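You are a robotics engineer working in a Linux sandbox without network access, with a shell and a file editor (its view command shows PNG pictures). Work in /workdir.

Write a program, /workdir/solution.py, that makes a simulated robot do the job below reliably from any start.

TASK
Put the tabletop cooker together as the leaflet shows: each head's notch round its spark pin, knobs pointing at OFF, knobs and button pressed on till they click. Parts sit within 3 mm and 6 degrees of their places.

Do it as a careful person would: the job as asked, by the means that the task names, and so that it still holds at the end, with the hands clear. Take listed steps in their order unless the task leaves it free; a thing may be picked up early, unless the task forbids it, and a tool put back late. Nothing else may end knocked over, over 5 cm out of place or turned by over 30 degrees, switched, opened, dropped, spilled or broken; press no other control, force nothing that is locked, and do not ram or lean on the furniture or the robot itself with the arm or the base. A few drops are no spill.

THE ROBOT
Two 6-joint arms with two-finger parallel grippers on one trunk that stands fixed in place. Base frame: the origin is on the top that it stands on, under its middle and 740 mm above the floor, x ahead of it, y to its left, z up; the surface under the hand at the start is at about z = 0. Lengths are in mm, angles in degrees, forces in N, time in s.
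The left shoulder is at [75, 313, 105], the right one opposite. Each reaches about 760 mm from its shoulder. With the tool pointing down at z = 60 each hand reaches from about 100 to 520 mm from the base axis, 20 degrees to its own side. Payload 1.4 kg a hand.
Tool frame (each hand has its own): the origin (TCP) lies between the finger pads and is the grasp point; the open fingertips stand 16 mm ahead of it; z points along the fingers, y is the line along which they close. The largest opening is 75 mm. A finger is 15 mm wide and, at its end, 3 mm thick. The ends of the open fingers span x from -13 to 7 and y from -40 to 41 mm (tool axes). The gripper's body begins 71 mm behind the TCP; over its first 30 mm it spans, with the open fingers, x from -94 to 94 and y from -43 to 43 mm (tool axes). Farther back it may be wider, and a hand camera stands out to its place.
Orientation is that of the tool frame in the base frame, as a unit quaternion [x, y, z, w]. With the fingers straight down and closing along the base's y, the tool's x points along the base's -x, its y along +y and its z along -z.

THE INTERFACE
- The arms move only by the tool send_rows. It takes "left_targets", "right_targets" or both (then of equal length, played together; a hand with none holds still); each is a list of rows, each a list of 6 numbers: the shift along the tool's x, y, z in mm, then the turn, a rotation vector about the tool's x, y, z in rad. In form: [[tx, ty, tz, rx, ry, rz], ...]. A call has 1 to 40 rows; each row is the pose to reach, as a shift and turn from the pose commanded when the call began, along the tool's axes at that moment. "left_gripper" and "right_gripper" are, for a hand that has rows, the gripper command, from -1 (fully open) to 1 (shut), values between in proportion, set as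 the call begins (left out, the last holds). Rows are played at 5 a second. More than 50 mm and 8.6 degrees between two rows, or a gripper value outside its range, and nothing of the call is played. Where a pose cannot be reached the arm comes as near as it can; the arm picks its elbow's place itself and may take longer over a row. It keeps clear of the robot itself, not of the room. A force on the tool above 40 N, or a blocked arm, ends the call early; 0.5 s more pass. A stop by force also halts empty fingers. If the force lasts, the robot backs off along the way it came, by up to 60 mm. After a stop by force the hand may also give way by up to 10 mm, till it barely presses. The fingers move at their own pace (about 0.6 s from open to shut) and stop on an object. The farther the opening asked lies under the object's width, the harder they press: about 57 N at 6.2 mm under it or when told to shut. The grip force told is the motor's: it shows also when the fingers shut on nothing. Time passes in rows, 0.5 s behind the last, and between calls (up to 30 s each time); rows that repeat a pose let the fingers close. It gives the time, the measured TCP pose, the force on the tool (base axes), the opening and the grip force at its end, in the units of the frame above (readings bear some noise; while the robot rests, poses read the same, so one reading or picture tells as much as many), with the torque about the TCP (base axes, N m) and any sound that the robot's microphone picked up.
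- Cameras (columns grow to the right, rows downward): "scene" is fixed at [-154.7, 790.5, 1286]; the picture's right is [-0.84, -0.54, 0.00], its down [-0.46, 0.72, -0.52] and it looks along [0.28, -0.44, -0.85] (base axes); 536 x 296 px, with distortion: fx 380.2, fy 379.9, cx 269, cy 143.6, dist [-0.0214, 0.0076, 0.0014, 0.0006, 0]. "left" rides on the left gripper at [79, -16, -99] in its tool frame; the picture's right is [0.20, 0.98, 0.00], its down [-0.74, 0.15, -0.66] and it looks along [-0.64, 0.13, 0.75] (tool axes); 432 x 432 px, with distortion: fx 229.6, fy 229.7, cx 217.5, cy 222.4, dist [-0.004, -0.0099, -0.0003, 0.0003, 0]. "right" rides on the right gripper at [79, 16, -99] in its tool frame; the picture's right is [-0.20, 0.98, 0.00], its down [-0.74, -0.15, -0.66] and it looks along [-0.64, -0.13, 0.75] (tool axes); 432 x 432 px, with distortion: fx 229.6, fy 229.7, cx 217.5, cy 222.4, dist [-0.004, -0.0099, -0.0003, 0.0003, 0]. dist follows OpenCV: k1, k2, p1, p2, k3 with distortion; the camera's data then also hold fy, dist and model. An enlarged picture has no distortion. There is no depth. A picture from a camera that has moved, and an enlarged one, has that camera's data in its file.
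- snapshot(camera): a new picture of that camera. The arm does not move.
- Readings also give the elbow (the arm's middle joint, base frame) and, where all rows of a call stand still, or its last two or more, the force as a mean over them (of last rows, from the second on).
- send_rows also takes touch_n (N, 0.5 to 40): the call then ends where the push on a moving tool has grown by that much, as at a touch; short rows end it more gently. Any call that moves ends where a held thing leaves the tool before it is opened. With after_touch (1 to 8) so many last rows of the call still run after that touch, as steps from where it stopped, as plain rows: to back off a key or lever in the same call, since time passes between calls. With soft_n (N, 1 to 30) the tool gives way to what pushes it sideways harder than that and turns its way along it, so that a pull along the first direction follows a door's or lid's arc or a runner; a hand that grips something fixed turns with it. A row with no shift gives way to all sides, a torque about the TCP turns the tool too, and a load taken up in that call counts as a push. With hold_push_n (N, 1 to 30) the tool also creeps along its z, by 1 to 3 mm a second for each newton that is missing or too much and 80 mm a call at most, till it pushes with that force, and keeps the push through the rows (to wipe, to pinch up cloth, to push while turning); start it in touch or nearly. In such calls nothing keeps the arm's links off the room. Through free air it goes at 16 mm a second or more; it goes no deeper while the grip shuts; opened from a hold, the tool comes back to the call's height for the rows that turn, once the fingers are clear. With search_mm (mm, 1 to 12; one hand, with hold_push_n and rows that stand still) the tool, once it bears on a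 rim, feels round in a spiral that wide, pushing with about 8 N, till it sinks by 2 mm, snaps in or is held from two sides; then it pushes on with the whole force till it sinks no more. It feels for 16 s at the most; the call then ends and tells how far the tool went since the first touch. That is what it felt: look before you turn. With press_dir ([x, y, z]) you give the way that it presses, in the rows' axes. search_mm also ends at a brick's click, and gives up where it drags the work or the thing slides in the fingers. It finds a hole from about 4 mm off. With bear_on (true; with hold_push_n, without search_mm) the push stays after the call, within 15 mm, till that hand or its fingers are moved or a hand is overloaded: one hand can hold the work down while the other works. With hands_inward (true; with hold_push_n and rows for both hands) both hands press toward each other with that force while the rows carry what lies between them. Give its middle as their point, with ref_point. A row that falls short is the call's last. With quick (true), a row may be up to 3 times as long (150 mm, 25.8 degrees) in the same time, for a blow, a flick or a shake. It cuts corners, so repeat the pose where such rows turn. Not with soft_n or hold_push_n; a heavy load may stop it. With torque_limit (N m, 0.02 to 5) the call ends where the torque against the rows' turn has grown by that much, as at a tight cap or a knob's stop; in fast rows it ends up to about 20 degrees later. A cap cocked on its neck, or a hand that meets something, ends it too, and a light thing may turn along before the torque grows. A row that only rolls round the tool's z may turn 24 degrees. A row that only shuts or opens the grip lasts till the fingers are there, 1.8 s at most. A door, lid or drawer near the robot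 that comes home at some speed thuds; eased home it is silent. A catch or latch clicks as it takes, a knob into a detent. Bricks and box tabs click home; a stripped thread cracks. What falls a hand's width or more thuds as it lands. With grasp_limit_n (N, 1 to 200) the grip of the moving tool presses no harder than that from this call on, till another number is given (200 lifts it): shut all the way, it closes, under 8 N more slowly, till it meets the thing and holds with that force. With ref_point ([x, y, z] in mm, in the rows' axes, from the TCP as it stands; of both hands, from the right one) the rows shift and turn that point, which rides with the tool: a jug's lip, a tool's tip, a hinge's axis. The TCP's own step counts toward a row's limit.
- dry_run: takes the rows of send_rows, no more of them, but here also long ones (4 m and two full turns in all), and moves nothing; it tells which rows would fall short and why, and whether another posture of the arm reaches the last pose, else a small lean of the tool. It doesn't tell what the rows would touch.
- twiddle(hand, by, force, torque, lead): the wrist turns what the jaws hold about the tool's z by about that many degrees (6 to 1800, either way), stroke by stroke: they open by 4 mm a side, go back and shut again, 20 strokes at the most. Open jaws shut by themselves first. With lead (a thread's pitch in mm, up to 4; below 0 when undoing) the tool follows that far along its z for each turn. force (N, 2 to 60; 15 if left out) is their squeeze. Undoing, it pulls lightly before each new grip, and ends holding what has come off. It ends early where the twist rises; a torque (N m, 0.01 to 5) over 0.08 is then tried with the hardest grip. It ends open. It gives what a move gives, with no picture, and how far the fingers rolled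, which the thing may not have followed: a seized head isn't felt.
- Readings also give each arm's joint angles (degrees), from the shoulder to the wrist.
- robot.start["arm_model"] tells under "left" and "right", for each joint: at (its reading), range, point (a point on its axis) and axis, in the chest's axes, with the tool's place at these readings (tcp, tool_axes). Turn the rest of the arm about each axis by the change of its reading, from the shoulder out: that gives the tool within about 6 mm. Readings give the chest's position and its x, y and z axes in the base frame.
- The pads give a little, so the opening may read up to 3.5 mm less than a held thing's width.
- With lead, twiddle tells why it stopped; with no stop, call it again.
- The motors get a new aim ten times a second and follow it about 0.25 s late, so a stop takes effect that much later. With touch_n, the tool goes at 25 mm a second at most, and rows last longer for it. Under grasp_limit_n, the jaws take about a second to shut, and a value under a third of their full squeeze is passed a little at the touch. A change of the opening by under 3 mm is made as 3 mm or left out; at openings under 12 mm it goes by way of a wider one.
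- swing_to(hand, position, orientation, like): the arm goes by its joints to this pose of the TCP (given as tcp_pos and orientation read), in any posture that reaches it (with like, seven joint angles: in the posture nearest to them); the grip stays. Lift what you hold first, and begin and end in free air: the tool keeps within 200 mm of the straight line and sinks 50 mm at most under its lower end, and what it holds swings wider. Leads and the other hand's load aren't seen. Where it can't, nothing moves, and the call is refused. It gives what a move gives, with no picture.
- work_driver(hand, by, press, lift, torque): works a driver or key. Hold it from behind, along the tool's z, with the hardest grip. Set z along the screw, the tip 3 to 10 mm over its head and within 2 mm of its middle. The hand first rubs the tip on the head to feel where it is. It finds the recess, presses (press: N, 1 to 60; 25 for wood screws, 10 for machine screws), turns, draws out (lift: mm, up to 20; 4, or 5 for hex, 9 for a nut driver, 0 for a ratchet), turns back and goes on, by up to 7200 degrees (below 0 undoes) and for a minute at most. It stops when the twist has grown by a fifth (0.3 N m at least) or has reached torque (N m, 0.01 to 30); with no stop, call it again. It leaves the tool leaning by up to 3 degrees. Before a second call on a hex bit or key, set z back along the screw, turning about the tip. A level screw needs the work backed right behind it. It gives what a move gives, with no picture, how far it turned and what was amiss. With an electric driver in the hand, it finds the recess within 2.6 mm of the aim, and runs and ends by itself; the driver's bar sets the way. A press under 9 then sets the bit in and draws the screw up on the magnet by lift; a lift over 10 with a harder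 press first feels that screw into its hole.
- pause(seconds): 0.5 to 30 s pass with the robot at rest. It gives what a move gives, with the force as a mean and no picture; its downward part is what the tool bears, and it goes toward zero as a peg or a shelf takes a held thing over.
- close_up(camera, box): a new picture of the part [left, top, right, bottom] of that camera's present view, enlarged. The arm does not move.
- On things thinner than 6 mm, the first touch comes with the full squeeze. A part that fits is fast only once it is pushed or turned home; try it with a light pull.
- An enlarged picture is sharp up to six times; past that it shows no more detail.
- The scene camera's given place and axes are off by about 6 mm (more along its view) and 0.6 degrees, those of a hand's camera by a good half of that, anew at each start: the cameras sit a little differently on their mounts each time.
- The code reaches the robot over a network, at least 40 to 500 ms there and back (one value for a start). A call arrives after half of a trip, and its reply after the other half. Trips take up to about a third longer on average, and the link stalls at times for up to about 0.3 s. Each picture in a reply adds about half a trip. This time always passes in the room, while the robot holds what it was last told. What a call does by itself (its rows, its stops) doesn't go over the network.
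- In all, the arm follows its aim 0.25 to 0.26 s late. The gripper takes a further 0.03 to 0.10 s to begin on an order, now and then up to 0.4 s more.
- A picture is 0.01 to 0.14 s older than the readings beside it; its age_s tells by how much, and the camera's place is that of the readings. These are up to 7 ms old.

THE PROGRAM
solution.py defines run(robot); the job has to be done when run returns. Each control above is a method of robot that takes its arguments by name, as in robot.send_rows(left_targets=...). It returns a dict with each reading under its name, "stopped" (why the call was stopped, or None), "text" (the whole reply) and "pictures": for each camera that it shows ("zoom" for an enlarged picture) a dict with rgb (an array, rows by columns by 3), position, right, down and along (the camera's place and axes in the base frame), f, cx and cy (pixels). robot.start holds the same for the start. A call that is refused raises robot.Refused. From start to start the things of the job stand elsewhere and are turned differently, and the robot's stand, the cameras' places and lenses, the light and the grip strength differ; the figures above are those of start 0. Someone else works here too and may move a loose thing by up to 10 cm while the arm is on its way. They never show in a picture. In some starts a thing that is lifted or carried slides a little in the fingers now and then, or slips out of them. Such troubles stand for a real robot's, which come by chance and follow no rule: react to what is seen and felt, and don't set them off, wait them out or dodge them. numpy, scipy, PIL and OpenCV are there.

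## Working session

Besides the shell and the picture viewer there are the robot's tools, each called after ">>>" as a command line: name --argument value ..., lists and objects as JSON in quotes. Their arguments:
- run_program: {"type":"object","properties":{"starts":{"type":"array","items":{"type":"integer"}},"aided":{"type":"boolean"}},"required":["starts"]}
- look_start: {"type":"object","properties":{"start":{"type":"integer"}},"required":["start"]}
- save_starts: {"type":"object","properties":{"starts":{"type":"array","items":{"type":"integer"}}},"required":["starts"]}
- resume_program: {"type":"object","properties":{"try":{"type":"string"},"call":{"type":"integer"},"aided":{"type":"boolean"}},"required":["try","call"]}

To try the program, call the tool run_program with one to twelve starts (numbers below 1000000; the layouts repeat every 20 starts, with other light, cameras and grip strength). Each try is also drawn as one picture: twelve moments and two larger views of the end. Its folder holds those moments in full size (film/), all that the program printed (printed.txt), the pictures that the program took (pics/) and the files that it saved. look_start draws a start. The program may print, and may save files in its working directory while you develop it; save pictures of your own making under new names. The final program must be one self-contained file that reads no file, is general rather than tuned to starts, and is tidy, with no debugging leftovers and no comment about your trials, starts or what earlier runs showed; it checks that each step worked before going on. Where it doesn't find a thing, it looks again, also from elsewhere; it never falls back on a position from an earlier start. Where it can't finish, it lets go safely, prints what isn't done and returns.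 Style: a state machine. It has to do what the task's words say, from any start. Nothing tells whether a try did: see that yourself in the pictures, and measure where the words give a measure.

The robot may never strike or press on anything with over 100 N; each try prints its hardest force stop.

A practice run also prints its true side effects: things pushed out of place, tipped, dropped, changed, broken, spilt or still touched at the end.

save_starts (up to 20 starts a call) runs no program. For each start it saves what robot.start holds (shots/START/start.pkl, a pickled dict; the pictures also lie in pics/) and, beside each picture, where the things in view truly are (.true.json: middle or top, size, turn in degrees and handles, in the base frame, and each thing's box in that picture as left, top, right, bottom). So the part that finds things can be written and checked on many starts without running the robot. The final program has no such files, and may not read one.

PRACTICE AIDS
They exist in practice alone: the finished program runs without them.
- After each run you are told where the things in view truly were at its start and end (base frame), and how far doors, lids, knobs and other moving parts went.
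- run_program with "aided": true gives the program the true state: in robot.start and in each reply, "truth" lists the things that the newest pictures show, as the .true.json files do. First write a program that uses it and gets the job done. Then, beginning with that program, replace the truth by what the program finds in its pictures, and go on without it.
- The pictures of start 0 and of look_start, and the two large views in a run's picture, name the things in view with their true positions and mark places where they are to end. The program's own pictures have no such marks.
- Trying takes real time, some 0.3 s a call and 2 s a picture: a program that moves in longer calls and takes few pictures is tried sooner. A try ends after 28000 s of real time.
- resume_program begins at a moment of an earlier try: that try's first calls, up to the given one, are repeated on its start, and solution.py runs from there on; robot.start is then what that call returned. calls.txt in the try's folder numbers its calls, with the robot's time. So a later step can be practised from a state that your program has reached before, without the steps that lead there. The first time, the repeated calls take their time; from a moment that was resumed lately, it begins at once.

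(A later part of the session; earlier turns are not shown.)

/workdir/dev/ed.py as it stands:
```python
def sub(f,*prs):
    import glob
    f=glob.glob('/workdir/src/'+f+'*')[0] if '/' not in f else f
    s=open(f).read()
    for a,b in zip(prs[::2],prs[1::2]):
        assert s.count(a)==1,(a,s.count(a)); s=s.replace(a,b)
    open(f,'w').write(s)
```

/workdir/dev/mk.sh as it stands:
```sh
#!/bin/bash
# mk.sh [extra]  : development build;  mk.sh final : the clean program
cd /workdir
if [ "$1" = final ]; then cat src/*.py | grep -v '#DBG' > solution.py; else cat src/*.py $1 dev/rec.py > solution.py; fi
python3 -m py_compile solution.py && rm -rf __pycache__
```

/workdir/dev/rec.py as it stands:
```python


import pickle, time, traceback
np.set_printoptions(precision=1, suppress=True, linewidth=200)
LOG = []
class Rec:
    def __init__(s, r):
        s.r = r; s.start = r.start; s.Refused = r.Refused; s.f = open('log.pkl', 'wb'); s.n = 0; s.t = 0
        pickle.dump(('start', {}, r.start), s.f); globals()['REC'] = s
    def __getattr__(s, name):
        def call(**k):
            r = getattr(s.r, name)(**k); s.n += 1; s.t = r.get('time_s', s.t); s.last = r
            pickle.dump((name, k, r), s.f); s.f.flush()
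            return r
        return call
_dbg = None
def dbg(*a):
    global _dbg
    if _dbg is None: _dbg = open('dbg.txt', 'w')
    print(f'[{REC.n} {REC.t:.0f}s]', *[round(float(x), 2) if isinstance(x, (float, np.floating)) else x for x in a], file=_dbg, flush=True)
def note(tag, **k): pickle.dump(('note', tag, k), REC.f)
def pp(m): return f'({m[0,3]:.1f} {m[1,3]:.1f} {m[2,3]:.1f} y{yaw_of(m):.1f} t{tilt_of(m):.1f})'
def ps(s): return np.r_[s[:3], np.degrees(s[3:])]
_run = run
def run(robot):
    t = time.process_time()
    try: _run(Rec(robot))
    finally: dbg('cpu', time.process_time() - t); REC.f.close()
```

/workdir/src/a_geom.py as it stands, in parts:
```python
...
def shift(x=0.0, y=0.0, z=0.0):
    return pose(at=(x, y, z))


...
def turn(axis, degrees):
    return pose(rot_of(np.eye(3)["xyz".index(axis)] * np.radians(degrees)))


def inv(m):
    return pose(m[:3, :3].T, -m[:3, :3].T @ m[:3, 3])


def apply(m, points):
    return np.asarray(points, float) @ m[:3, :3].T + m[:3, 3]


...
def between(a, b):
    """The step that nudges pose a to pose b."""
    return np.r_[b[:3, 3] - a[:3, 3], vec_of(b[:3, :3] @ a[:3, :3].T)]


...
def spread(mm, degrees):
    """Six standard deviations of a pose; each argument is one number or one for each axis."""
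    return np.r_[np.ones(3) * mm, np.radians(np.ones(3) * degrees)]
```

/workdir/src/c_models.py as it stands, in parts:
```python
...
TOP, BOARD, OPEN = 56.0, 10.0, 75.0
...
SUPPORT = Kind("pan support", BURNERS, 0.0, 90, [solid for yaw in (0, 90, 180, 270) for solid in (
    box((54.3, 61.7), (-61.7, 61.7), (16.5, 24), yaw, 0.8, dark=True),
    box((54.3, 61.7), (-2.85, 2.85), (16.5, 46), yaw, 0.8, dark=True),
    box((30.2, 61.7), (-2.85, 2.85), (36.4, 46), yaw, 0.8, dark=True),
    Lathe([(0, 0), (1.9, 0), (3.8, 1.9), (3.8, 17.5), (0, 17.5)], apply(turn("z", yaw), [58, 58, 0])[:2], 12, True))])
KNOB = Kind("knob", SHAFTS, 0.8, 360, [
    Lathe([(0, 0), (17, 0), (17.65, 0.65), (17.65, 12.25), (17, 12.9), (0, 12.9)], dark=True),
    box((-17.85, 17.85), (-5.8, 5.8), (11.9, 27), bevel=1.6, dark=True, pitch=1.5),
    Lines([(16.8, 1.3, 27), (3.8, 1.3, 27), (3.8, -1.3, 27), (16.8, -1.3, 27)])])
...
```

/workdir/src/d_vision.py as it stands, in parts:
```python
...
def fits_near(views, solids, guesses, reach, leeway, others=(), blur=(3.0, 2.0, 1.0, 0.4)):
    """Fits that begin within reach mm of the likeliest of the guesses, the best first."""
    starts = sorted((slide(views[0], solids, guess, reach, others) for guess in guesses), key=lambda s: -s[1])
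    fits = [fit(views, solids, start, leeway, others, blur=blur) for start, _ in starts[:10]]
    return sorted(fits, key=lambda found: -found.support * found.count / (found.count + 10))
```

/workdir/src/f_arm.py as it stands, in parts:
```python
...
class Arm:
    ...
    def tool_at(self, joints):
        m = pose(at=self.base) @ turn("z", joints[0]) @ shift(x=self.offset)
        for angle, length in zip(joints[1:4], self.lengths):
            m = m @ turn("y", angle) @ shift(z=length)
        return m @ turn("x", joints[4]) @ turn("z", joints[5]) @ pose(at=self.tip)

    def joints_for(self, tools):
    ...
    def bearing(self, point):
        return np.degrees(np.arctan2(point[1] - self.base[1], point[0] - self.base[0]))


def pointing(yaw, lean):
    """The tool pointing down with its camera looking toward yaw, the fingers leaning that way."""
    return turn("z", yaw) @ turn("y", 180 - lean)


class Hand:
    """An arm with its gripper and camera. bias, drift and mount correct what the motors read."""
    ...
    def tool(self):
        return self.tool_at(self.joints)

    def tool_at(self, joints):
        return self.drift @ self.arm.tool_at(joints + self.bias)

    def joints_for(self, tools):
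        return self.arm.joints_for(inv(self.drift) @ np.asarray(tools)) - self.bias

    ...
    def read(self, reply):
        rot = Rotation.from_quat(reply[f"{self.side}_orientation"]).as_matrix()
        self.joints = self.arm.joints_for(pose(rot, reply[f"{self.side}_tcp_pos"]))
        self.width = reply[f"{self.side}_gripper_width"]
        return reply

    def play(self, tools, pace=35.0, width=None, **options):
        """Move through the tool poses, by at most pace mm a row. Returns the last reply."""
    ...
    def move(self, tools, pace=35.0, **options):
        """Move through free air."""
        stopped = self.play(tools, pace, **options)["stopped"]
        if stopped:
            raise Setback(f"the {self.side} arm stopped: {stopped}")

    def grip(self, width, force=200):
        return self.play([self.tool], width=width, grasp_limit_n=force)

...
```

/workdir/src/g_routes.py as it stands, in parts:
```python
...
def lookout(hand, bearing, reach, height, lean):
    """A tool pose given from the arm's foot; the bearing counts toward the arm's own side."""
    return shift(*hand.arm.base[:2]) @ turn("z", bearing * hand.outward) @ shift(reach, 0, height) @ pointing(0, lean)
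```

View /workdir/dev/m.png

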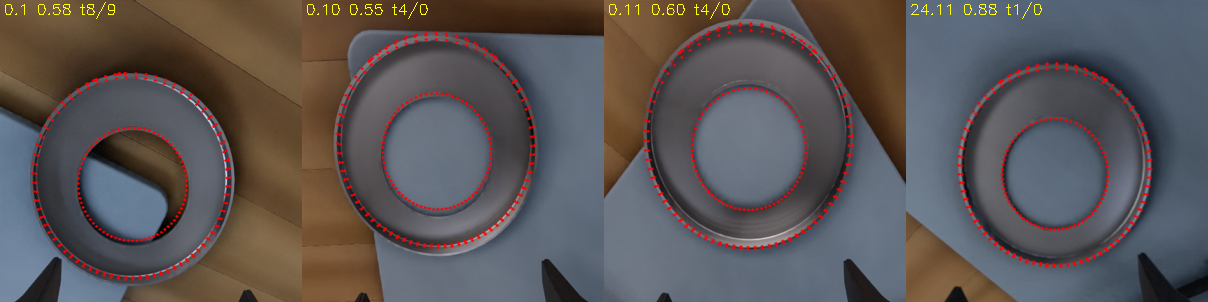

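```bash
cd /workdir/dev && export OMP_NUM_THREADS=1 OPENBLAS_NUM_THREADS=1 && python3 - <<'E'
from ed import sub
sub('i_','''    tilts = [np.eye(4)] + [turn("z", way) @ turn("y", 24) @ turn("z", -way)
                           for way in range(0, 360, 60) if kind.radius < 40]
    yaws = {KNOB: range(0, 360, 20), SUPPORT: (-6, -3, 0, 3, 6)}.get(kind, [0])
    middle = shift(z=kind.height / 2)
    guesses = [guess @ middle @ tilt @ turn("z", yaw) @ inv(middle) @ shift(z=-4) for tilt in tilts for yaw in yaws]
    fits = fits_near([view], kind.solids, guesses, 16, spread(10, 8), others)[:4]
    for found in fits:
''','''    tilt = np.degrees(np.arcsin(min(BOARD / kind.radius, 0.42)))
    tilted = [turn("z", way) @ turn("y", tilt) @ turn("z", -way) @ shift(z=-4) for way in range(0, 360, 60)]
    level = [shift(z=z) for z in (-10, -5, 0, 5)]
    yaws, middle = {KNOB: range(0, 180, 15), SUPPORT: (-6, -3, 0, 3, 6)}.get(kind, [0]), shift(z=kind.height / 2)
    fits = []
    for rests, most in ((level, 2), (tilted, 3)):
        guesses = [guess @ middle @ rest @ turn("z", yaw) @ inv(middle) for rest in rests for yaw in yaws]
        fits += fits_near([view], kind.solids, guesses, 18, spread(10, 8), others)[:most]
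    for found in fits:
''')
sub('d_','for start, _ in starts[:10]','for start, _ in starts[:8]')
E
time python3 ex1.py 2>&1 | tail -32
```

```text
drip ring 42 [-1.01  0.    0.28  0.7   0.    0.89  0.    0.77  0.  ] [1.14 3.24 1.09 1.24 0.   0.05 0.   0.03 0.  ] 0.7829352617263794
    (24, 10, array([ 0.66, -2.01, -5.87,  0.71,  0.  ,  0.86,  0.  ,  0.77,  0.  ]))
    (24, 11, array([-0.2 , -3.95, -6.49,  1.31,  0.  ,  0.88,  0.  ,  0.72,  0.  ]))
burner head 22 [ 0.23  0.16 -1.09  0.72  0.11  0.88  0.99  1.42  0.  ] [1.01 1.86 1.44 0.31 0.24 0.03 0.   0.07 0.  ] 0.7978867292404175
flame ring 21 [ 0.31  0.8  -0.92  0.58  0.    0.81  0.    0.94  0.  ] [0.86 2.79 0.9  0.3  0.   0.04 0.   0.03 0.  ] 0.7183990478515625
burner lid 42 [ 0.5   2.18 -2.47  0.5   0.    0.91  0.    0.37  0.  ] [1.22 2.05 1.02 0.74 0.   0.01 0.   0.02 0.  ] 0.584077775478363
    (0, 4, array([  0.56,   2.22,  -2.92, -11.35,   0.  ,   0.9 ,   0.  ,   0.43,  26.  ]))
    (25, 14, array([-0.32, -2.51, -1.53,  0.73,  0.  ,  0.58,  0.  ,  0.39, 24.  ]))
    (25, 15, array([ 2.28, -3.13, -5.99, -1.49,  0.  ,  0.61,  0.  ,  0.37, 24.  ]))
    (13, 4, array([ 0.54,  3.24, -2.45, 30.47,  0.  ,  0.88,  0.  ,  0.38,  0.  ]))
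pan support 22 [ 0.69 -0.63 -1.65 -0.6   0.15  0.84  0.    2.52  4.  ] [1.7  5.77 2.16 0.7  0.28 0.03 0.   0.1  1.5 ] 0.744971752166748
cooker knob 44 [-0.07 -0.16 -0.19  0.76  0.21  0.81  1.    1.29  0.  ] [0.62 1.83 2.49 0.34 0.43 0.06 0.   0.05 0.  ] 0.4821663796901703
    (24, 8, array([ -2.65,  -3.18,   6.55,  39.67, 150.55,   0.72,   0.98,   1.29,   0.  ]))
    (31, 5, array([-4.87,  1.07, -9.82, 41.46, -2.78,  0.66,  0.83,  1.1 ,  0.  ]))
    (31, 6, array([  2.65,   7.46,  11.64,   5.88, 160.25,   0.48,   0.56,   1.29,   0.  ]))
spark button 11 [-0.51  2.85 -0.58  1.    0.    0.9   0.    0.65  0.  ] [0.99 1.27 0.95 0.32 0.   0.03 0.   0.03 0.  ] 0.8374422788619995
real	2m0.413s
user	3m39.508s
sys	0m0.595s
```

View /workdir/dev/m.png

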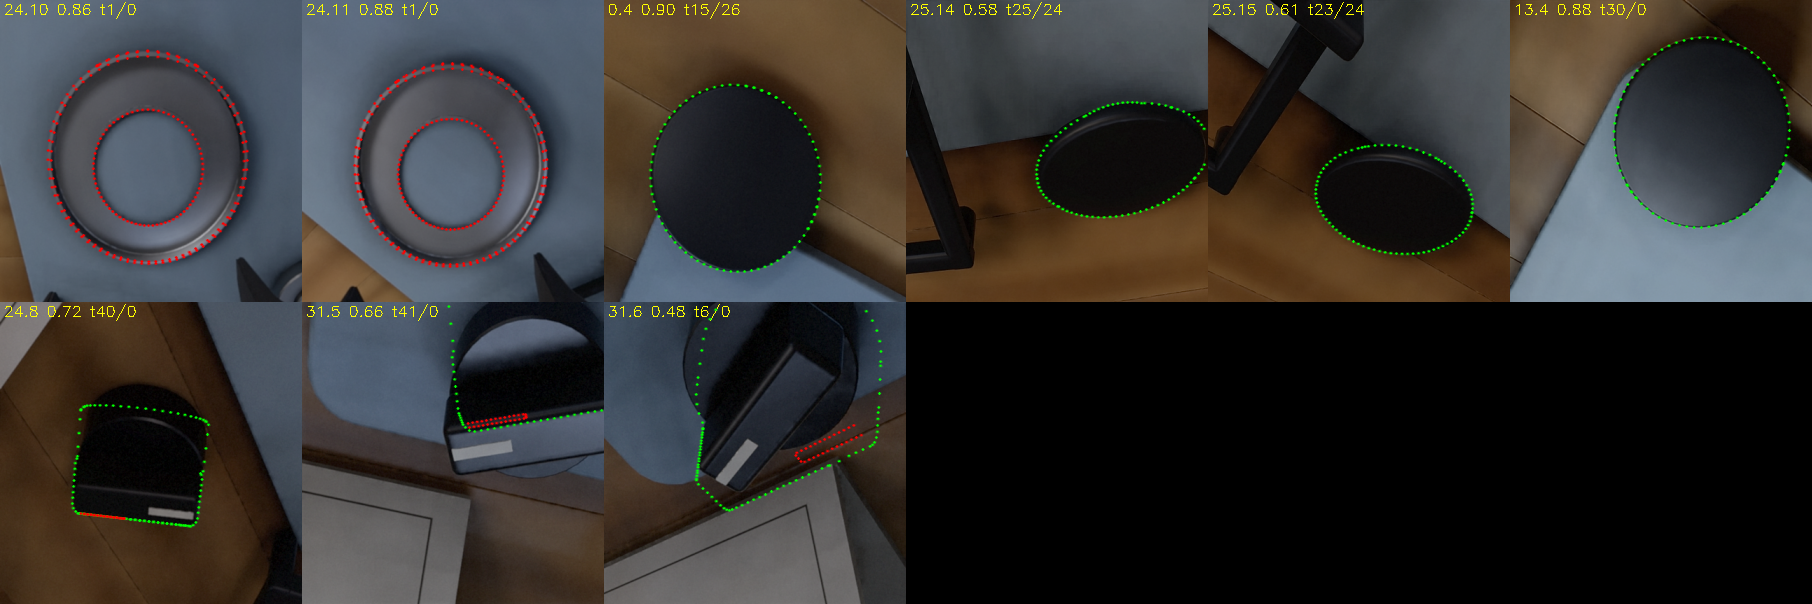

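```bash
cd /workdir/dev && cat > t3.py <<'E'
def run(robot):
    np.set_printoptions(precision=2)
    h=Hand(robot,'left'); t=[t for t in robot.start['truth'] if t['name']=='tabletop cooker'][0]
    ck=shift(t['centre'][0]-8,t['centre'][1],TOP)@turn('z',t['yaw']+90)
    h.move([lookout(h,0,240,220,15)])
    p=apply(ck,[40,-78,90]); G=shift(*p)@pointing(h.arm.bearing(p),15)
    h.move([shift(z=40)@G,G]); h.move([G]); dbg('limits',h.arm.limits.T,h.joints)
    for j,st in enumerate((.2,.2,.25,1,1,1)):
        e=np.eye(6)[j]; h.move([h.tool_at(h.joints-e*st*8)]); q0=h.joints.copy(); R=[]
        for s in [1]*8+[-1]*8:
            h.move([h.tool_at(h.joints+e*st*s)]); R.append((h.joints-q0)[j])
        dbg('joint',j,st,np.array(R)); h.move([G])
    for back in([.8,-1,-1,4,3,3],[1.2,-1.5,-1.5,6,5,5]):
      dbg('up',h.joints_for(shift(z=10)@G)-h.joints_for(G))
      for i in range(8):
        g=shift(*np.random.default_rng(i//2).normal(size=3)*1.5)@G
        h.move([h.tool_at(h.joints_for(g)+back),shift(z=5)@g,g],pace=8); dbg('settle',ps(between(g,h.tool)))
      for i in range(4):
        g=shift(z=-5)@h.tool; h.move([g],pace=3); dbg('down',ps(between(g,h.tool)))
    h.grip(0)
    p=apply(ck,[-50,-40,40]); G=shift(*p)@pointing(h.arm.bearing(p),10)
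    h.move([shift(z=40)@G,G]); h.move([G])
    def rep(tag,r): dbg(tag,pp(h.tool),np.array(r['left_contact_force']),r.get('left_mean force'),r['stopped'])
    for tn in(3,6,10):
        r=h.play([shift(z=-45)@G],pace=2,touch_n=tn); rep(f'touch {tn}',r); h.move([shift(z=10)@G,G])
    dbg(r['text'])
    h.move([shift(z=-12)@G],pace=3)
    for i in range(16):
        r=h.play([shift(z=-2)@h.tool]*3); rep('step',r)
        if r['stopped']: break
    h.move([shift(z=40)@h.tool]); h.move([G])
    r=h.play([shift(z=-45)@G],pace=2,touch_n=6); rep('touch',r)
    for f in(5,25):
        r=h.play([h.tool]*10,hold_push_n=f,press_dir=(-h.tool[2,:3]).tolist()); rep(f'hold {f}',r); dbg(r['text'][-600:])
        r=h.read(robot.pause(seconds=1)); rep('pause',r)
    r=h.play([h.tool]*10,hold_push_n=8,search_mm=3,press_dir=(-h.tool[2,:3]).tolist()); rep('search',r); dbg(r['text'])
    r=h.play([shift(z=30)@h.tool]); rep('up30',r)
E
./mk.sh dev/t3.py
```

```text
(no output)
```

>>> run_program --starts '[0,1]' --aided true

```text
start 0: the program ran to its end; ended at 238 s after 170 calls; force stops 0; side effects: none; picture: runs/009_start0/film.png
truly, at the start (base frame, mm): tabletop cooker middle [358.0, 130.0, 41.0], turned -90.0 degrees; drip ring middle [220.0, 548.0, 14.0], turned -171.0 degrees; burner head middle [413.0, 362.0, 20.0], turned -115.0 degrees; flame ring middle [373.0, 558.0, 17.0], turned 47.0 degrees; burner lid middle [204.0, 338.0, 12.0], turned -6.0 degrees; pan support middle [522.0, 516.0, 28.0], turned -85.0 degrees; drip ring middle [244.0, -268.0, 16.0], turned -27.0 degrees; burner head middle [398.0, -110.0, 20.0], turned -68.0 degrees; flame ring middle [454.0, -198.0, 17.0], turned 33.0 degrees; burner lid middle [253.0, -80.0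, 16.0], turned -80.0 degrees; pan support middle [452.0, -316.0, 28.0], turned -104.0 degrees; cooker knob middle [585.0, 376.0, 14.0], turned 85.0 degrees; cooker knob middle [529.0, -140.0, 19.0], turned -98.0 degrees; spark button middle [365.0, 488.0, 19.0], turned 72.0 degrees; drying board middle [353.0, -191.0, 5.0], turned -93.0 degrees; drying board middle [373.0, 445.0, 5.0], turned -90.0 degrees
truly, at the end (base frame, mm): tabletop cooker middle [358.0, 130.0, 41.0], turned -90.0 degrees; drip ring middle [220.0, 548.0, 14.0], turned -171.0 degrees; burner head middle [413.0, 362.0, 20.0], turned -115.0 degrees; flame ring middle [373.0, 558.0, 17.0], turned 47.0 degrees; burner lid middle [204.0, 338.0, 12.0], turned -6.0 degrees; pan support middle [522.0, 516.0, 28.0], turned -85.0 degrees; drip ring middle [244.0, -268.0, 16.0], turned -27.0 degrees; burner head middle [398.0, -110.0, 20.0], turned -68.0 degrees; flame ring middle [454.0, -198.0, 17.0], turned 33.0 degrees; pan support middle [452.0, -316.0, 28.0], turned -104.0 degrees; cooker knob middle [585.0, 376.0, 14.0], turned 85.0 degrees; cooker knob middle [529.0, -140.0, 19.0], turned -98.0 degrees; spark button middle [365.0, 488.0, 19.0], turned 72.0 degrees; drying board middle [353.0, -191.0, 5.0], turned -93.0 degrees; cooker leaflet middle [643.0, 130.0, 133.0], turned -90.0 degrees; drying board middle [373.0, 445.0, 5.0], turned -90.0 degrees

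start 1: the program ran to its end; ended at 211 s after 170 calls; force stops 0; side effects: none; picture: runs/009_start1/film.png
truly, at the start (base frame, mm): tabletop cooker middle [344.0, 76.0, 41.0], turned -92.0 degrees; drip ring middle [311.0, 485.0, 16.0], turned 101.0 degrees; burner head middle [413.0, 312.0, 20.0], turned -115.0 degrees; flame ring middle [313.0, 329.0, 17.0], turned 77.0 degrees; burner lid middle [208.0, 295.0, 14.0], turned 27.0 degrees; pan support middle [483.0, 528.0, 28.0], turned 93.0 degrees; drip ring middle [283.0, -338.0, 16.0], turned -27.0 degrees; burner head middle [413.0, -152.0, 20.0], turned -65.0 degrees; flame ring middle [324.0, -153.0, 17.0], turned 57.0 degrees; burner lid middle [216.0, -163.0, 16.0], turned 124.0 degrees; pan support middle [466.0, -363.0, 28.0], turned 159.0 degrees; cooker knob middle [484.0, 332.0, 24.0], turned -100.0 degrees; cooker knob middle [493.0, -152.0, 24.0], turned -90.0 degrees; spark button middle [304.0, 387.0, 19.0], turned 24.0 degrees; drying board middle [373.0, -235.0, 5.0], turned -90.0 degrees; drying board middle [373.0, 395.0, 5.0], turned -90.0 degrees
truly, at the end (base frame, mm): tabletop cooker middle [344.0, 76.0, 41.0], turned -92.0 degrees; drip ring middle [311.0, 485.0, 16.0], turned 101.0 degrees; burner head middle [413.0, 312.0, 20.0], turned -115.0 degrees; flame ring middle [313.0, 329.0, 17.0], turned 77.0 degrees; burner lid middle [208.0, 295.0, 14.0], turned 27.0 degrees; pan support middle [483.0, 528.0, 28.0], turned 93.0 degrees; drip ring middle [283.0, -338.0, 16.0], turned -27.0 degrees; burner head middle [413.0, -152.0, 20.0], turned -65.0 degrees; flame ring middle [324.0, -153.0, 17.0], turned 57.0 degrees; burner lid middle [216.0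, -163.0, 16.0], turned 124.0 degrees; pan support middle [466.0, -363.0, 28.0], turned 159.0 degrees; cooker knob middle [484.0, 332.0, 24.0], turned -100.0 degrees; cooker knob middle [493.0, -152.0, 24.0], turned -90.0 degrees; spark button middle [304.0, 387.0, 19.0], turned 24.0 degrees; drying board middle [373.0, -235.0, 5.0], turned -90.0 degrees; cooker leaflet middle [653.0, 96.0, 133.0], turned -90.0 degrees
```

```bash
cd /workdir && cat runs/009_start0/dbg.txt; grep -E "joint |step|touch|hold|search" runs/009_start1/dbg.txt | cut -c1-170 | head -34
```

```text
[3 6s] limits [[-110.    -88.     12.    -74.24  -88.   -118.  ]
 [ 110.    118.    161.24  101.76   88.    118.  ]] [-36.9   28.55  49.38  87.1    0.2   -0.13]
[20 23s] joint 0 0.2 [ 0.09  0.22  0.28  0.33  0.69  0.82  1.12  1.2   1.1   1.04  0.86  0.72  0.54  0.37  0.17 -0.04]
[38 41s] joint 1 0.2 [ 0.01 -0.08 -0.07  0.11  0.14  0.5   0.66  0.7   0.66  0.65  0.77  0.72  0.73  0.38  0.25  0.31]
[56 59s] joint 2 0.25 [1.01 0.92 1.53 1.28 1.23 2.19 2.41 2.8  2.47 1.4  1.07 0.88 1.06 1.07 0.79 0.37]
[74 77s] joint 3 1 [ 0.16  1.5   1.99  2.92  4.08  5.43  6.46  7.32  6.89  5.66  4.89  4.21  2.98  1.64  0.63 -0.03]
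[92 96s] joint 4 1 [ 0.39  1.2   2.2   3.27  4.1   5.3   6.17  7.32  6.8   5.78  4.87  3.73  2.83  1.97  0.76 -0.28]
[110 114s] joint 5 1 [ 0.44  1.37  2.38  3.32  4.28  5.32  6.34  7.41  7.01  5.92  5.24  3.98  3.    1.83  1.14 -0.17]
[111 116s] up [ 0.    0.68 -3.37  2.69  0.    0.  ]
[112 118s] settle [-0.99  0.8   1.74 -0.04  0.21 -0.75]
[113 120s] settle [ 0.51 -0.3   0.34 -0.05 -0.24  0.12]
[114 121s] settle [-0.12  0.07  0.7  -0.35 -0.03  0.04]
[115 123s] settle [ 0.48 -0.33 -1.6   0.15  0.29 -0.11]
[116 125s] settle [-0.48  0.38  0.92 -0.1  -0.12 -0.15]
[117 127s] settle [-0.48 -0.12 -0.98  0.21 -0.07  0.4 ]
[118 129s] settle [ 0.34 -0.37  0.47 -0.05 -0.01 -0.26]
[119 132s] settle [ 0.54  1.13  0.57 -0.01 -0.01  0.33]
[120 133s] down [-0.6  -0.7  -2.    0.23  0.3  -0.07]
[121 134s] down [-0.1  -0.7  -1.5   0.07  0.22 -0.01]
[122 135s] down [ 0.  -0.2 -0.3  0.   0.  -0. ]
[123 136s] down [-0.3   0.3  -0.2   0.14  0.07  0.01]
[123 136s] up [ 0.    0.68 -3.37  2.69  0.    0.  ]
[124 139s] settle [ 0.31  0.6   4.24 -0.39 -0.63 -0.17]
[125 142s] settle [ 0.21 -0.6  -1.36 -0.14  0.14 -0.17]
[126 144s] settle [-0.62  0.77 -0.2   0.39 -0.02  0.05]
[127 147s] settle [ 0.68 -0.23  0.8  -0.27 -0.18  0.06]
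[128 150s] settle [-0.18  0.38 -0.68  0.04  0.09  0.22]
[129 152s] settle [-0.18 -0.42  1.52 -0.07 -0.01 -0.15]
[130 155s] settle [ 0.24 -0.37 -0.63  0.08  0.06 -0.14]
[131 157s] settle [-0.26  0.63  0.57  0.16  0.05  0.12]
[132 158s] down [-0.1  -0.3  -0.8   0.14  0.07  0.01]
[133 160s] down [ 0.3  -0.9  -1.9   0.04  0.11 -0.  ]
[134 161s] down [-0.5   0.4  -1.9   0.11  0.34  0.02]
[135 162s] down [ 0.6  -0.7   1.5  -0.09 -0.21  0.12]
[139 168s] touch 3 (300.4 90.1 90.8 y-41.0 t169.8) [-1.2  1.  -1.1] None stopped in row 5 (left hand): the force on the tool changed by as much as was asked; the commanded pose now lies on the row's line, as far along as the tool got
[141 174s] touch 6 (300.7 89.7 72.5 y-40.1 t169.6) [ 0.1 -0.2  0. ] None stopped in row 18 (left hand): the force on the tool changed by as much as was asked; the commanded pose now lies on the row's line, as far along as the tool got
[143 179s] touch 10 (301.0 88.7 72.7 y-42.6 t169.9) [0.4 0.3 0.1] None stopped in row 19 (left hand): the force on the tool changed by as much as was asked; the commanded pose now lies on the row's line, as far along as the tool got
[144 180s] time_s: 179.3
left_tcp_pos: [301.0, 88.7, 72.7]
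left_orientation: [0.351, 0.932, -0.032, 0.082]
left_contact_force: [0.4, 0.3, 0.1]
left_torque: [0.01, 0.01, 0.03]
left_gripper_width: 0.0
left_grasp_force: 39.2
left_joint angles: [41.2, 11.7, 0.0, 102.7, 55.5, 89.9, -0.1]
left_elbow: [115.0, 251.8, 363.9]
right_tcp_pos: [396.9, -296.8, 122.3]
right_orientation: [0.002, 1.0, 0.002, -0.012]
right_contact_force: [-0.7, -0.4, -0.8]
right_torque: [-0.02, -0.02, 0.0]
right_gripper_width: 75.1
right_grasp_force: 0.0
right_joint angles: [0.3, 25.9, 0.0, 73.6, 82.0, 89.8, 0.6]
right_elbow: [195.0, -299.0, 342.9]
left joints allow a turn about the tool's z of: [120.0, -120.0]
chest position: [-0.2, 0.0, 105.0]
chest axes: [[1.0, 0.0, 0.0], [0.0, 1.0, 0.0], [0.0, 0.0, 1.0]]
stopped in row 19 (left hand): the force on the tool changed by as much as was asked; the commanded pose now lies on the row's line, as far along as the tool got
[146 183s] step (300.0 90.0 84.0 y-42.4 t170.2) [-0.4  0.9  1.1] [0.3, -0.2, 1.17] None
[147 185s] step (300.1 89.7 82.5 y-42.4 t170.2) [ 1.1 -1.   0.3] [0.17, 0.13, 1.34] None
[148 186s] step (299.8 90.1 78.9 y-42.4 t170.2) [ 1.8 -0.7  0.8] [2.61, -2.43, 1.69] None
[149 188s] step (300.6 89.8 77.7 y-42.6 t169.9) [ 1.  -0.4  1.3] [-0.53, -0.17, 1.16] None
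[150 189s] step (299.7 90.5 75.2 y-41.9 t170.1) [-0.3 -0.2  0.6] [0.72, -0.78, 1.24] None
[151 190s] step (300.0 90.3 74.2 y-42.6 t169.9) [-0.7  0.1  0. ] [-0.9, 0.45, 0.56] None
[152 192s] step (300.1 89.8 72.7 y-42.2 t169.8) [0.  0.3 1.3] [0.09, -0.08, 1.52] None
[153 193s] step (300.1 89.9 72.6 y-42.2 t169.8) [ 1.1 -1.8  1.9] [1.55, -1.69, 3.97] None
[154 195s] step (300.1 89.9 72.6 y-41.7 t169.7) [ 1.3 -0.9  4.4] [1.3, -1.89, 4.22] None
[155 196s] step (300.1 89.9 72.5 y-42.4 t169.5) [ 0.4 -0.6  5.1] [1.72, -1.57, 5.77] None
[156 197s] step (300.0 89.9 72.4 y-42.0 t169.4) [ 0.2 -0.5  7.3] [0.19, -0.31, 6.71] None
[157 199s] step (300.0 89.9 72.3 y-41.5 t169.3) [ 0.5 -1.1  8.8] [1.32, -1.2, 9.14] None
[158 200s] step (300.0 89.9 72.2 y-41.5 t169.3) [ 2.9 -1.1  9.7] [1.38, -1.93, 10.73] None
[159 202s] step (299.9 89.9 72.2 y-42.2 t169.2) [ 0.7 -2.5 11.2] [1.66, -1.84, 11.25] None
[160 203s] step (300.1 90.0 72.2 y-41.8 t169.1) [ 1.5 -1.6 12.6] [1.42, -1.33, 12.16] None
[161 204s] step (300.0 90.0 72.1 y-42.5 t168.9) [ 1.3 -0.9 13. ] [1.13, -1.59, 13.83] None
[164 210s] touch (300.1 89.8 72.6 y-41.9 t170.0) [-0.6  0.9  0. ] None stopped in row 15 (left hand): the force on the tool changed by as much as was asked; the commanded pose now lies on the row's line, as far along as the tool got
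[165 213s] hold 5 (300.1 89.7 72.3 y-42.2 t169.8) [ 0.9 -1.3  6.9] [1.31, -1.27, 5.96] None
[165 213s] _joint angles: [41.2, 11.4, 0.0, 103.2, 55.2, 89.9, 0.1]
left_elbow: [114.0, 253.1, 364.2]
right_tcp_pos: [396.8, -296.9, 122.3]
right_orientation: [0.002, 1.0, 0.002, -0.012]
right_contact_force: [0.5, -0.2, 0.4]
right_mean force: [0.11, -0.03, -0.05]
right_torque: [0.02, 0.01, 0.04]
right_gripper_width: 75.1
right_grasp_force: 0.1
right_joint angles: [0.3, 25.9, 0.0, 73.6, 82.0, 89.8, 0.6]
right_elbow: [195.0, -299.0, 342.9]
left joints allow a turn about the tool's z of: [120.0, -120.0]
chest position: [-0.2, 0.0, 105.0]
chest axes: [[1.0, 0.0, 0.0001], [0.0, 1.0, 0.0], [-0.0001, 0.0, 1.0]]
[166 215s] pause (300.1 89.7 72.3 y-41.7 t169.7) [ 0.9 -1.   6.2] [1.28, -1.11, 6.32] None
[167 218s] hold 25 (299.4 89.5 71.3 y-41.6 t167.7) [-2.3  1.6 23.7] [-0.74, 0.46, 19.95] None
[167 218s]  angles: [41.3, 9.5, 0.0, 105.8, 52.5, 90.0, 0.2]
left_elbow: [108.0, 258.0, 365.1]
right_tcp_pos: [396.9, -296.8, 122.3]
right_orientation: [0.002, 1.0, 0.002, -0.012]
right_contact_force: [0.0, 1.2, -0.4]
right_mean force: [-0.06, 0.04, -0.08]
right_torque: [0.03, -0.01, 0.0]
right_gripper_width: 75.1
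right_grasp_force: 0.1
right_joint angles: [0.3, 25.9, 0.0, 73.6, 82.0, 89.8, 0.6]
right_elbow: [195.0, -299.0, 342.9]
left joints allow a turn about the tool's z of: [120.0, -120.0]
chest position: [-0.2, 0.0, 105.0]
chest axes: [[1.0, 0.0, 0.0002], [0.0, 1.0, 0.0001], [-0.0002, -0.0001, 1.0]]
[168 220s] pause (299.4 89.5 71.3 y-41.6 t167.7) [-2.7  2.2 23.5] [-1.94, 1.92, 23.41] None
[169 236s] search (300.1 91.0 71.7 y-44.9 t167.1) [-2.4 -0.1  8.2] [-1.31, 1.07, 11.09] None
[169 236s] time_s: 236.5
left_tcp_pos: [300.1, 91.0, 71.7]
left_orientation: [0.355, 0.928, -0.043, 0.104]
left_contact_force: [-2.4, -0.1, 8.2]
left_mean force: [-1.31, 1.07, 11.09]
left_torque: [-0.02, -0.04, 0.05]
left_gripper_width: 0.0
left_grasp_force: 38.4
left_joint angles: [40.9, 8.8, 0.0, 106.4, 51.8, 89.4, -1.0]
left_elbow: [106.0, 260.0, 366.0]
right_tcp_pos: [396.8, -296.8, 122.3]
right_orientation: [0.002, 1.0, 0.002, -0.012]
right_contact_force: [0.5, 0.7, 0.0]
right_mean force: [0.01, -0.08, 0.01]
right_torque: [0.0, 0.03, -0.02]
right_gripper_width: 75.1
right_grasp_force: 0.1
right_joint angles: [0.3, 25.9, 0.0, 73.6, 82.0, 89.8, 0.6]
right_elbow: [195.0, -299.0, 342.9]
left joints allow a turn about the tool's z of: [120.0, -120.0]
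the left tool went since the first touch: [0.1, 0.0, 0.1]
chest position: [-0.2, 0.0, 105.0]
chest axes: [[1.0, 0.0, 0.0001], [0.0, 1.0, 0.0], [-0.0001, 0.0, 1.0]]
[170 238s] up30 (297.4 96.4 88.7 y-42.2 t169.2) [-4.6  3.3 -1. ] None None
[170 238s] cpu 0.52
[20 19s] joint 0 0.2 [0.1  0.3  0.29 0.46 0.68 0.89 1.02 1.26 1.19 1.02 0.94 0.83 0.63 0.42 0.2  0.02]
[38 35s] joint 1 0.2 [-0.35 -0.29 -0.22 -0.24  0.2   0.14  0.2   0.36  0.86  0.79  0.64  0.58  0.4   0.48 -0.2  -0.24]
[56 50s] joint 2 0.25 [0.27 1.28 1.16 1.65 1.91 1.41 1.65 1.73 1.77 1.29 1.15 1.51 1.25 0.51 0.32 0.26]
[74 66s] joint 3 1 [0.32 1.19 1.86 3.71 4.04 5.56 6.56 7.13 6.93 5.8  4.98 3.76 3.14 1.9  1.17 0.08]
[92 82s] joint 4 1 [0.42 1.43 2.67 3.48 4.54 5.45 6.56 7.8  7.07 5.88 5.04 4.19 2.95 2.14 0.88 0.28]
[110 98s] joint 5 1 [ 0.3   1.34  2.37  3.41  4.43  5.37  6.41  7.47  7.1   5.93  4.99  3.83  2.78  1.97  0.8  -0.1 ]
[139 148s] touch 3 (284.2 38.2 92.5 y-50.2 t170.0) [-0.4  0.2  0.6] None stopped in row 3 (left hand): the force on the tool changed by as much as was asked; the commande
[141 152s] touch 6 (284.2 38.0 73.3 y-50.2 t170.0) [-1.8  1.1 -0.9] None stopped in row 17 (left hand): the force on the tool changed by as much as was asked; the command
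[143 158s] touch 10 (283.9 38.2 73.6 y-46.6 t170.1) [-2.3  3.4 -0.8] None stopped in row 18 (left hand): the force on the tool changed by as much as was asked; the comman
left_joint angles: [49.6, 17.1, 0.0, 95.7, 57.3, 90.2, 0.1]
right_joint angles: [0.4, 25.9, 0.0, 73.7, 81.9, 89.6, 0.4]
[146 162s] step (283.8 38.3 80.2 y-50.7 t170.3) [ 0.7 -0.8  0.6] [1.5, -2.09, 1.79] None
[147 163s] step (284.2 38.0 79.4 y-51.3 t170.2) [ 0.8 -0.5  0.7] [1.54, -2.17, 0.91] None
[148 164s] step (284.0 38.0 77.5 y-51.3 t170.2) [ 0.5 -0.5 -0.3] [0.89, -0.9, 0.98] None
[149 166s] step (283.7 37.9 75.3 y-50.8 t170.1) [ 1.2 -0.7  0.3] [0.89, -0.87, 1.28] None
[150 167s] step (284.5 37.5 74.0 y-50.8 t169.8) [ 0.6 -0.2  0.7] [0.82, -0.77, 1.26] None
[151 168s] step (284.5 37.3 72.9 y-50.8 t169.8) [-0.4 -0.3  0.8] [0.33, -0.43, 1.62] None
[152 169s] step (284.6 37.4 72.8 y-50.8 t169.8) [ 0.9 -1.6  3.1] [1.51, -2.51, 3.37] None
[153 171s] step (284.6 37.4 72.8 y-50.8 t169.8) [ 1.3 -3.   5.4] [2.05, -2.35, 5.74] None
[154 172s] step (284.4 37.3 72.7 y-50.3 t169.7) [ 2.5 -2.2  6.4] [2.64, -2.68, 7.26] None
[155 173s] step (284.4 37.3 72.6 y-50.9 t169.6) [ 1.3 -3.1  6.5] [2.83, -2.81, 8.08] None
[156 174s] step (284.4 37.3 72.5 y-50.3 t169.5) [ 2.8 -2.2  8.6] [2.08, -2.91, 8.95] None
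[157 176s] step (284.3 37.3 72.4 y-50.9 t169.3) [ 1.8 -2.2  9.4] [1.89, -2.81, 10.03] None
[158 177s] step (284.5 37.6 72.3 y-50.4 t169.2) [ 1.9 -2.6 11.1] [2.01, -2.78, 10.53] None
[159 178s] step (284.4 37.6 72.2 y-50.5 t169.0) [ 0.5 -2.3 11.9] [1.68, -2.01, 11.93] None
[160 179s] step (284.0 37.3 72.1 y-51.0 t168.8) [ 2.1 -1.7 12.2] [1.72, -1.57, 12.71] None
[161 181s] step (284.2 37.6 72.0 y-50.5 t168.7) [ 1.8 -1.4 13.6] [1.6, -1.27, 13.69] None
[164 185s] touch (284.1 37.5 75.3 y-49.9 t170.8) [-0.3  0.7 -0.4] None stopped in row 11 (left hand): the force on the tool changed by as much as was asked; the commanded
[165 188s] hold 5 (285.7 36.1 72.9 y-49.6 t170.1) [ 2.1 -3.   7.1] [1.55, -2.11, 5.6] None
right_joint angles: [0.4, 25.9, 0.0, 73.7, 81.9, 89.6, 0.4]
[167 192s] hold 25 (284.9 36.2 71.2 y-50.7 t167.7) [-1.   2.1 22.7] [-0.23, -0.37, 19.45] None
[167 192s] _joint angles: [49.5, 15.5, 0.0, 98.4, 53.9, 90.0, 0.1]
right_joint angles: [0.4, 25.9, 0.0, 73.7, 81.9, 89.6, 0.4]
[169 210s] search (285.9 37.2 71.9 y-53.1 t167.2) [-3.5  1.1  8.3] [-1.46, 1.61, 11.12] None
```

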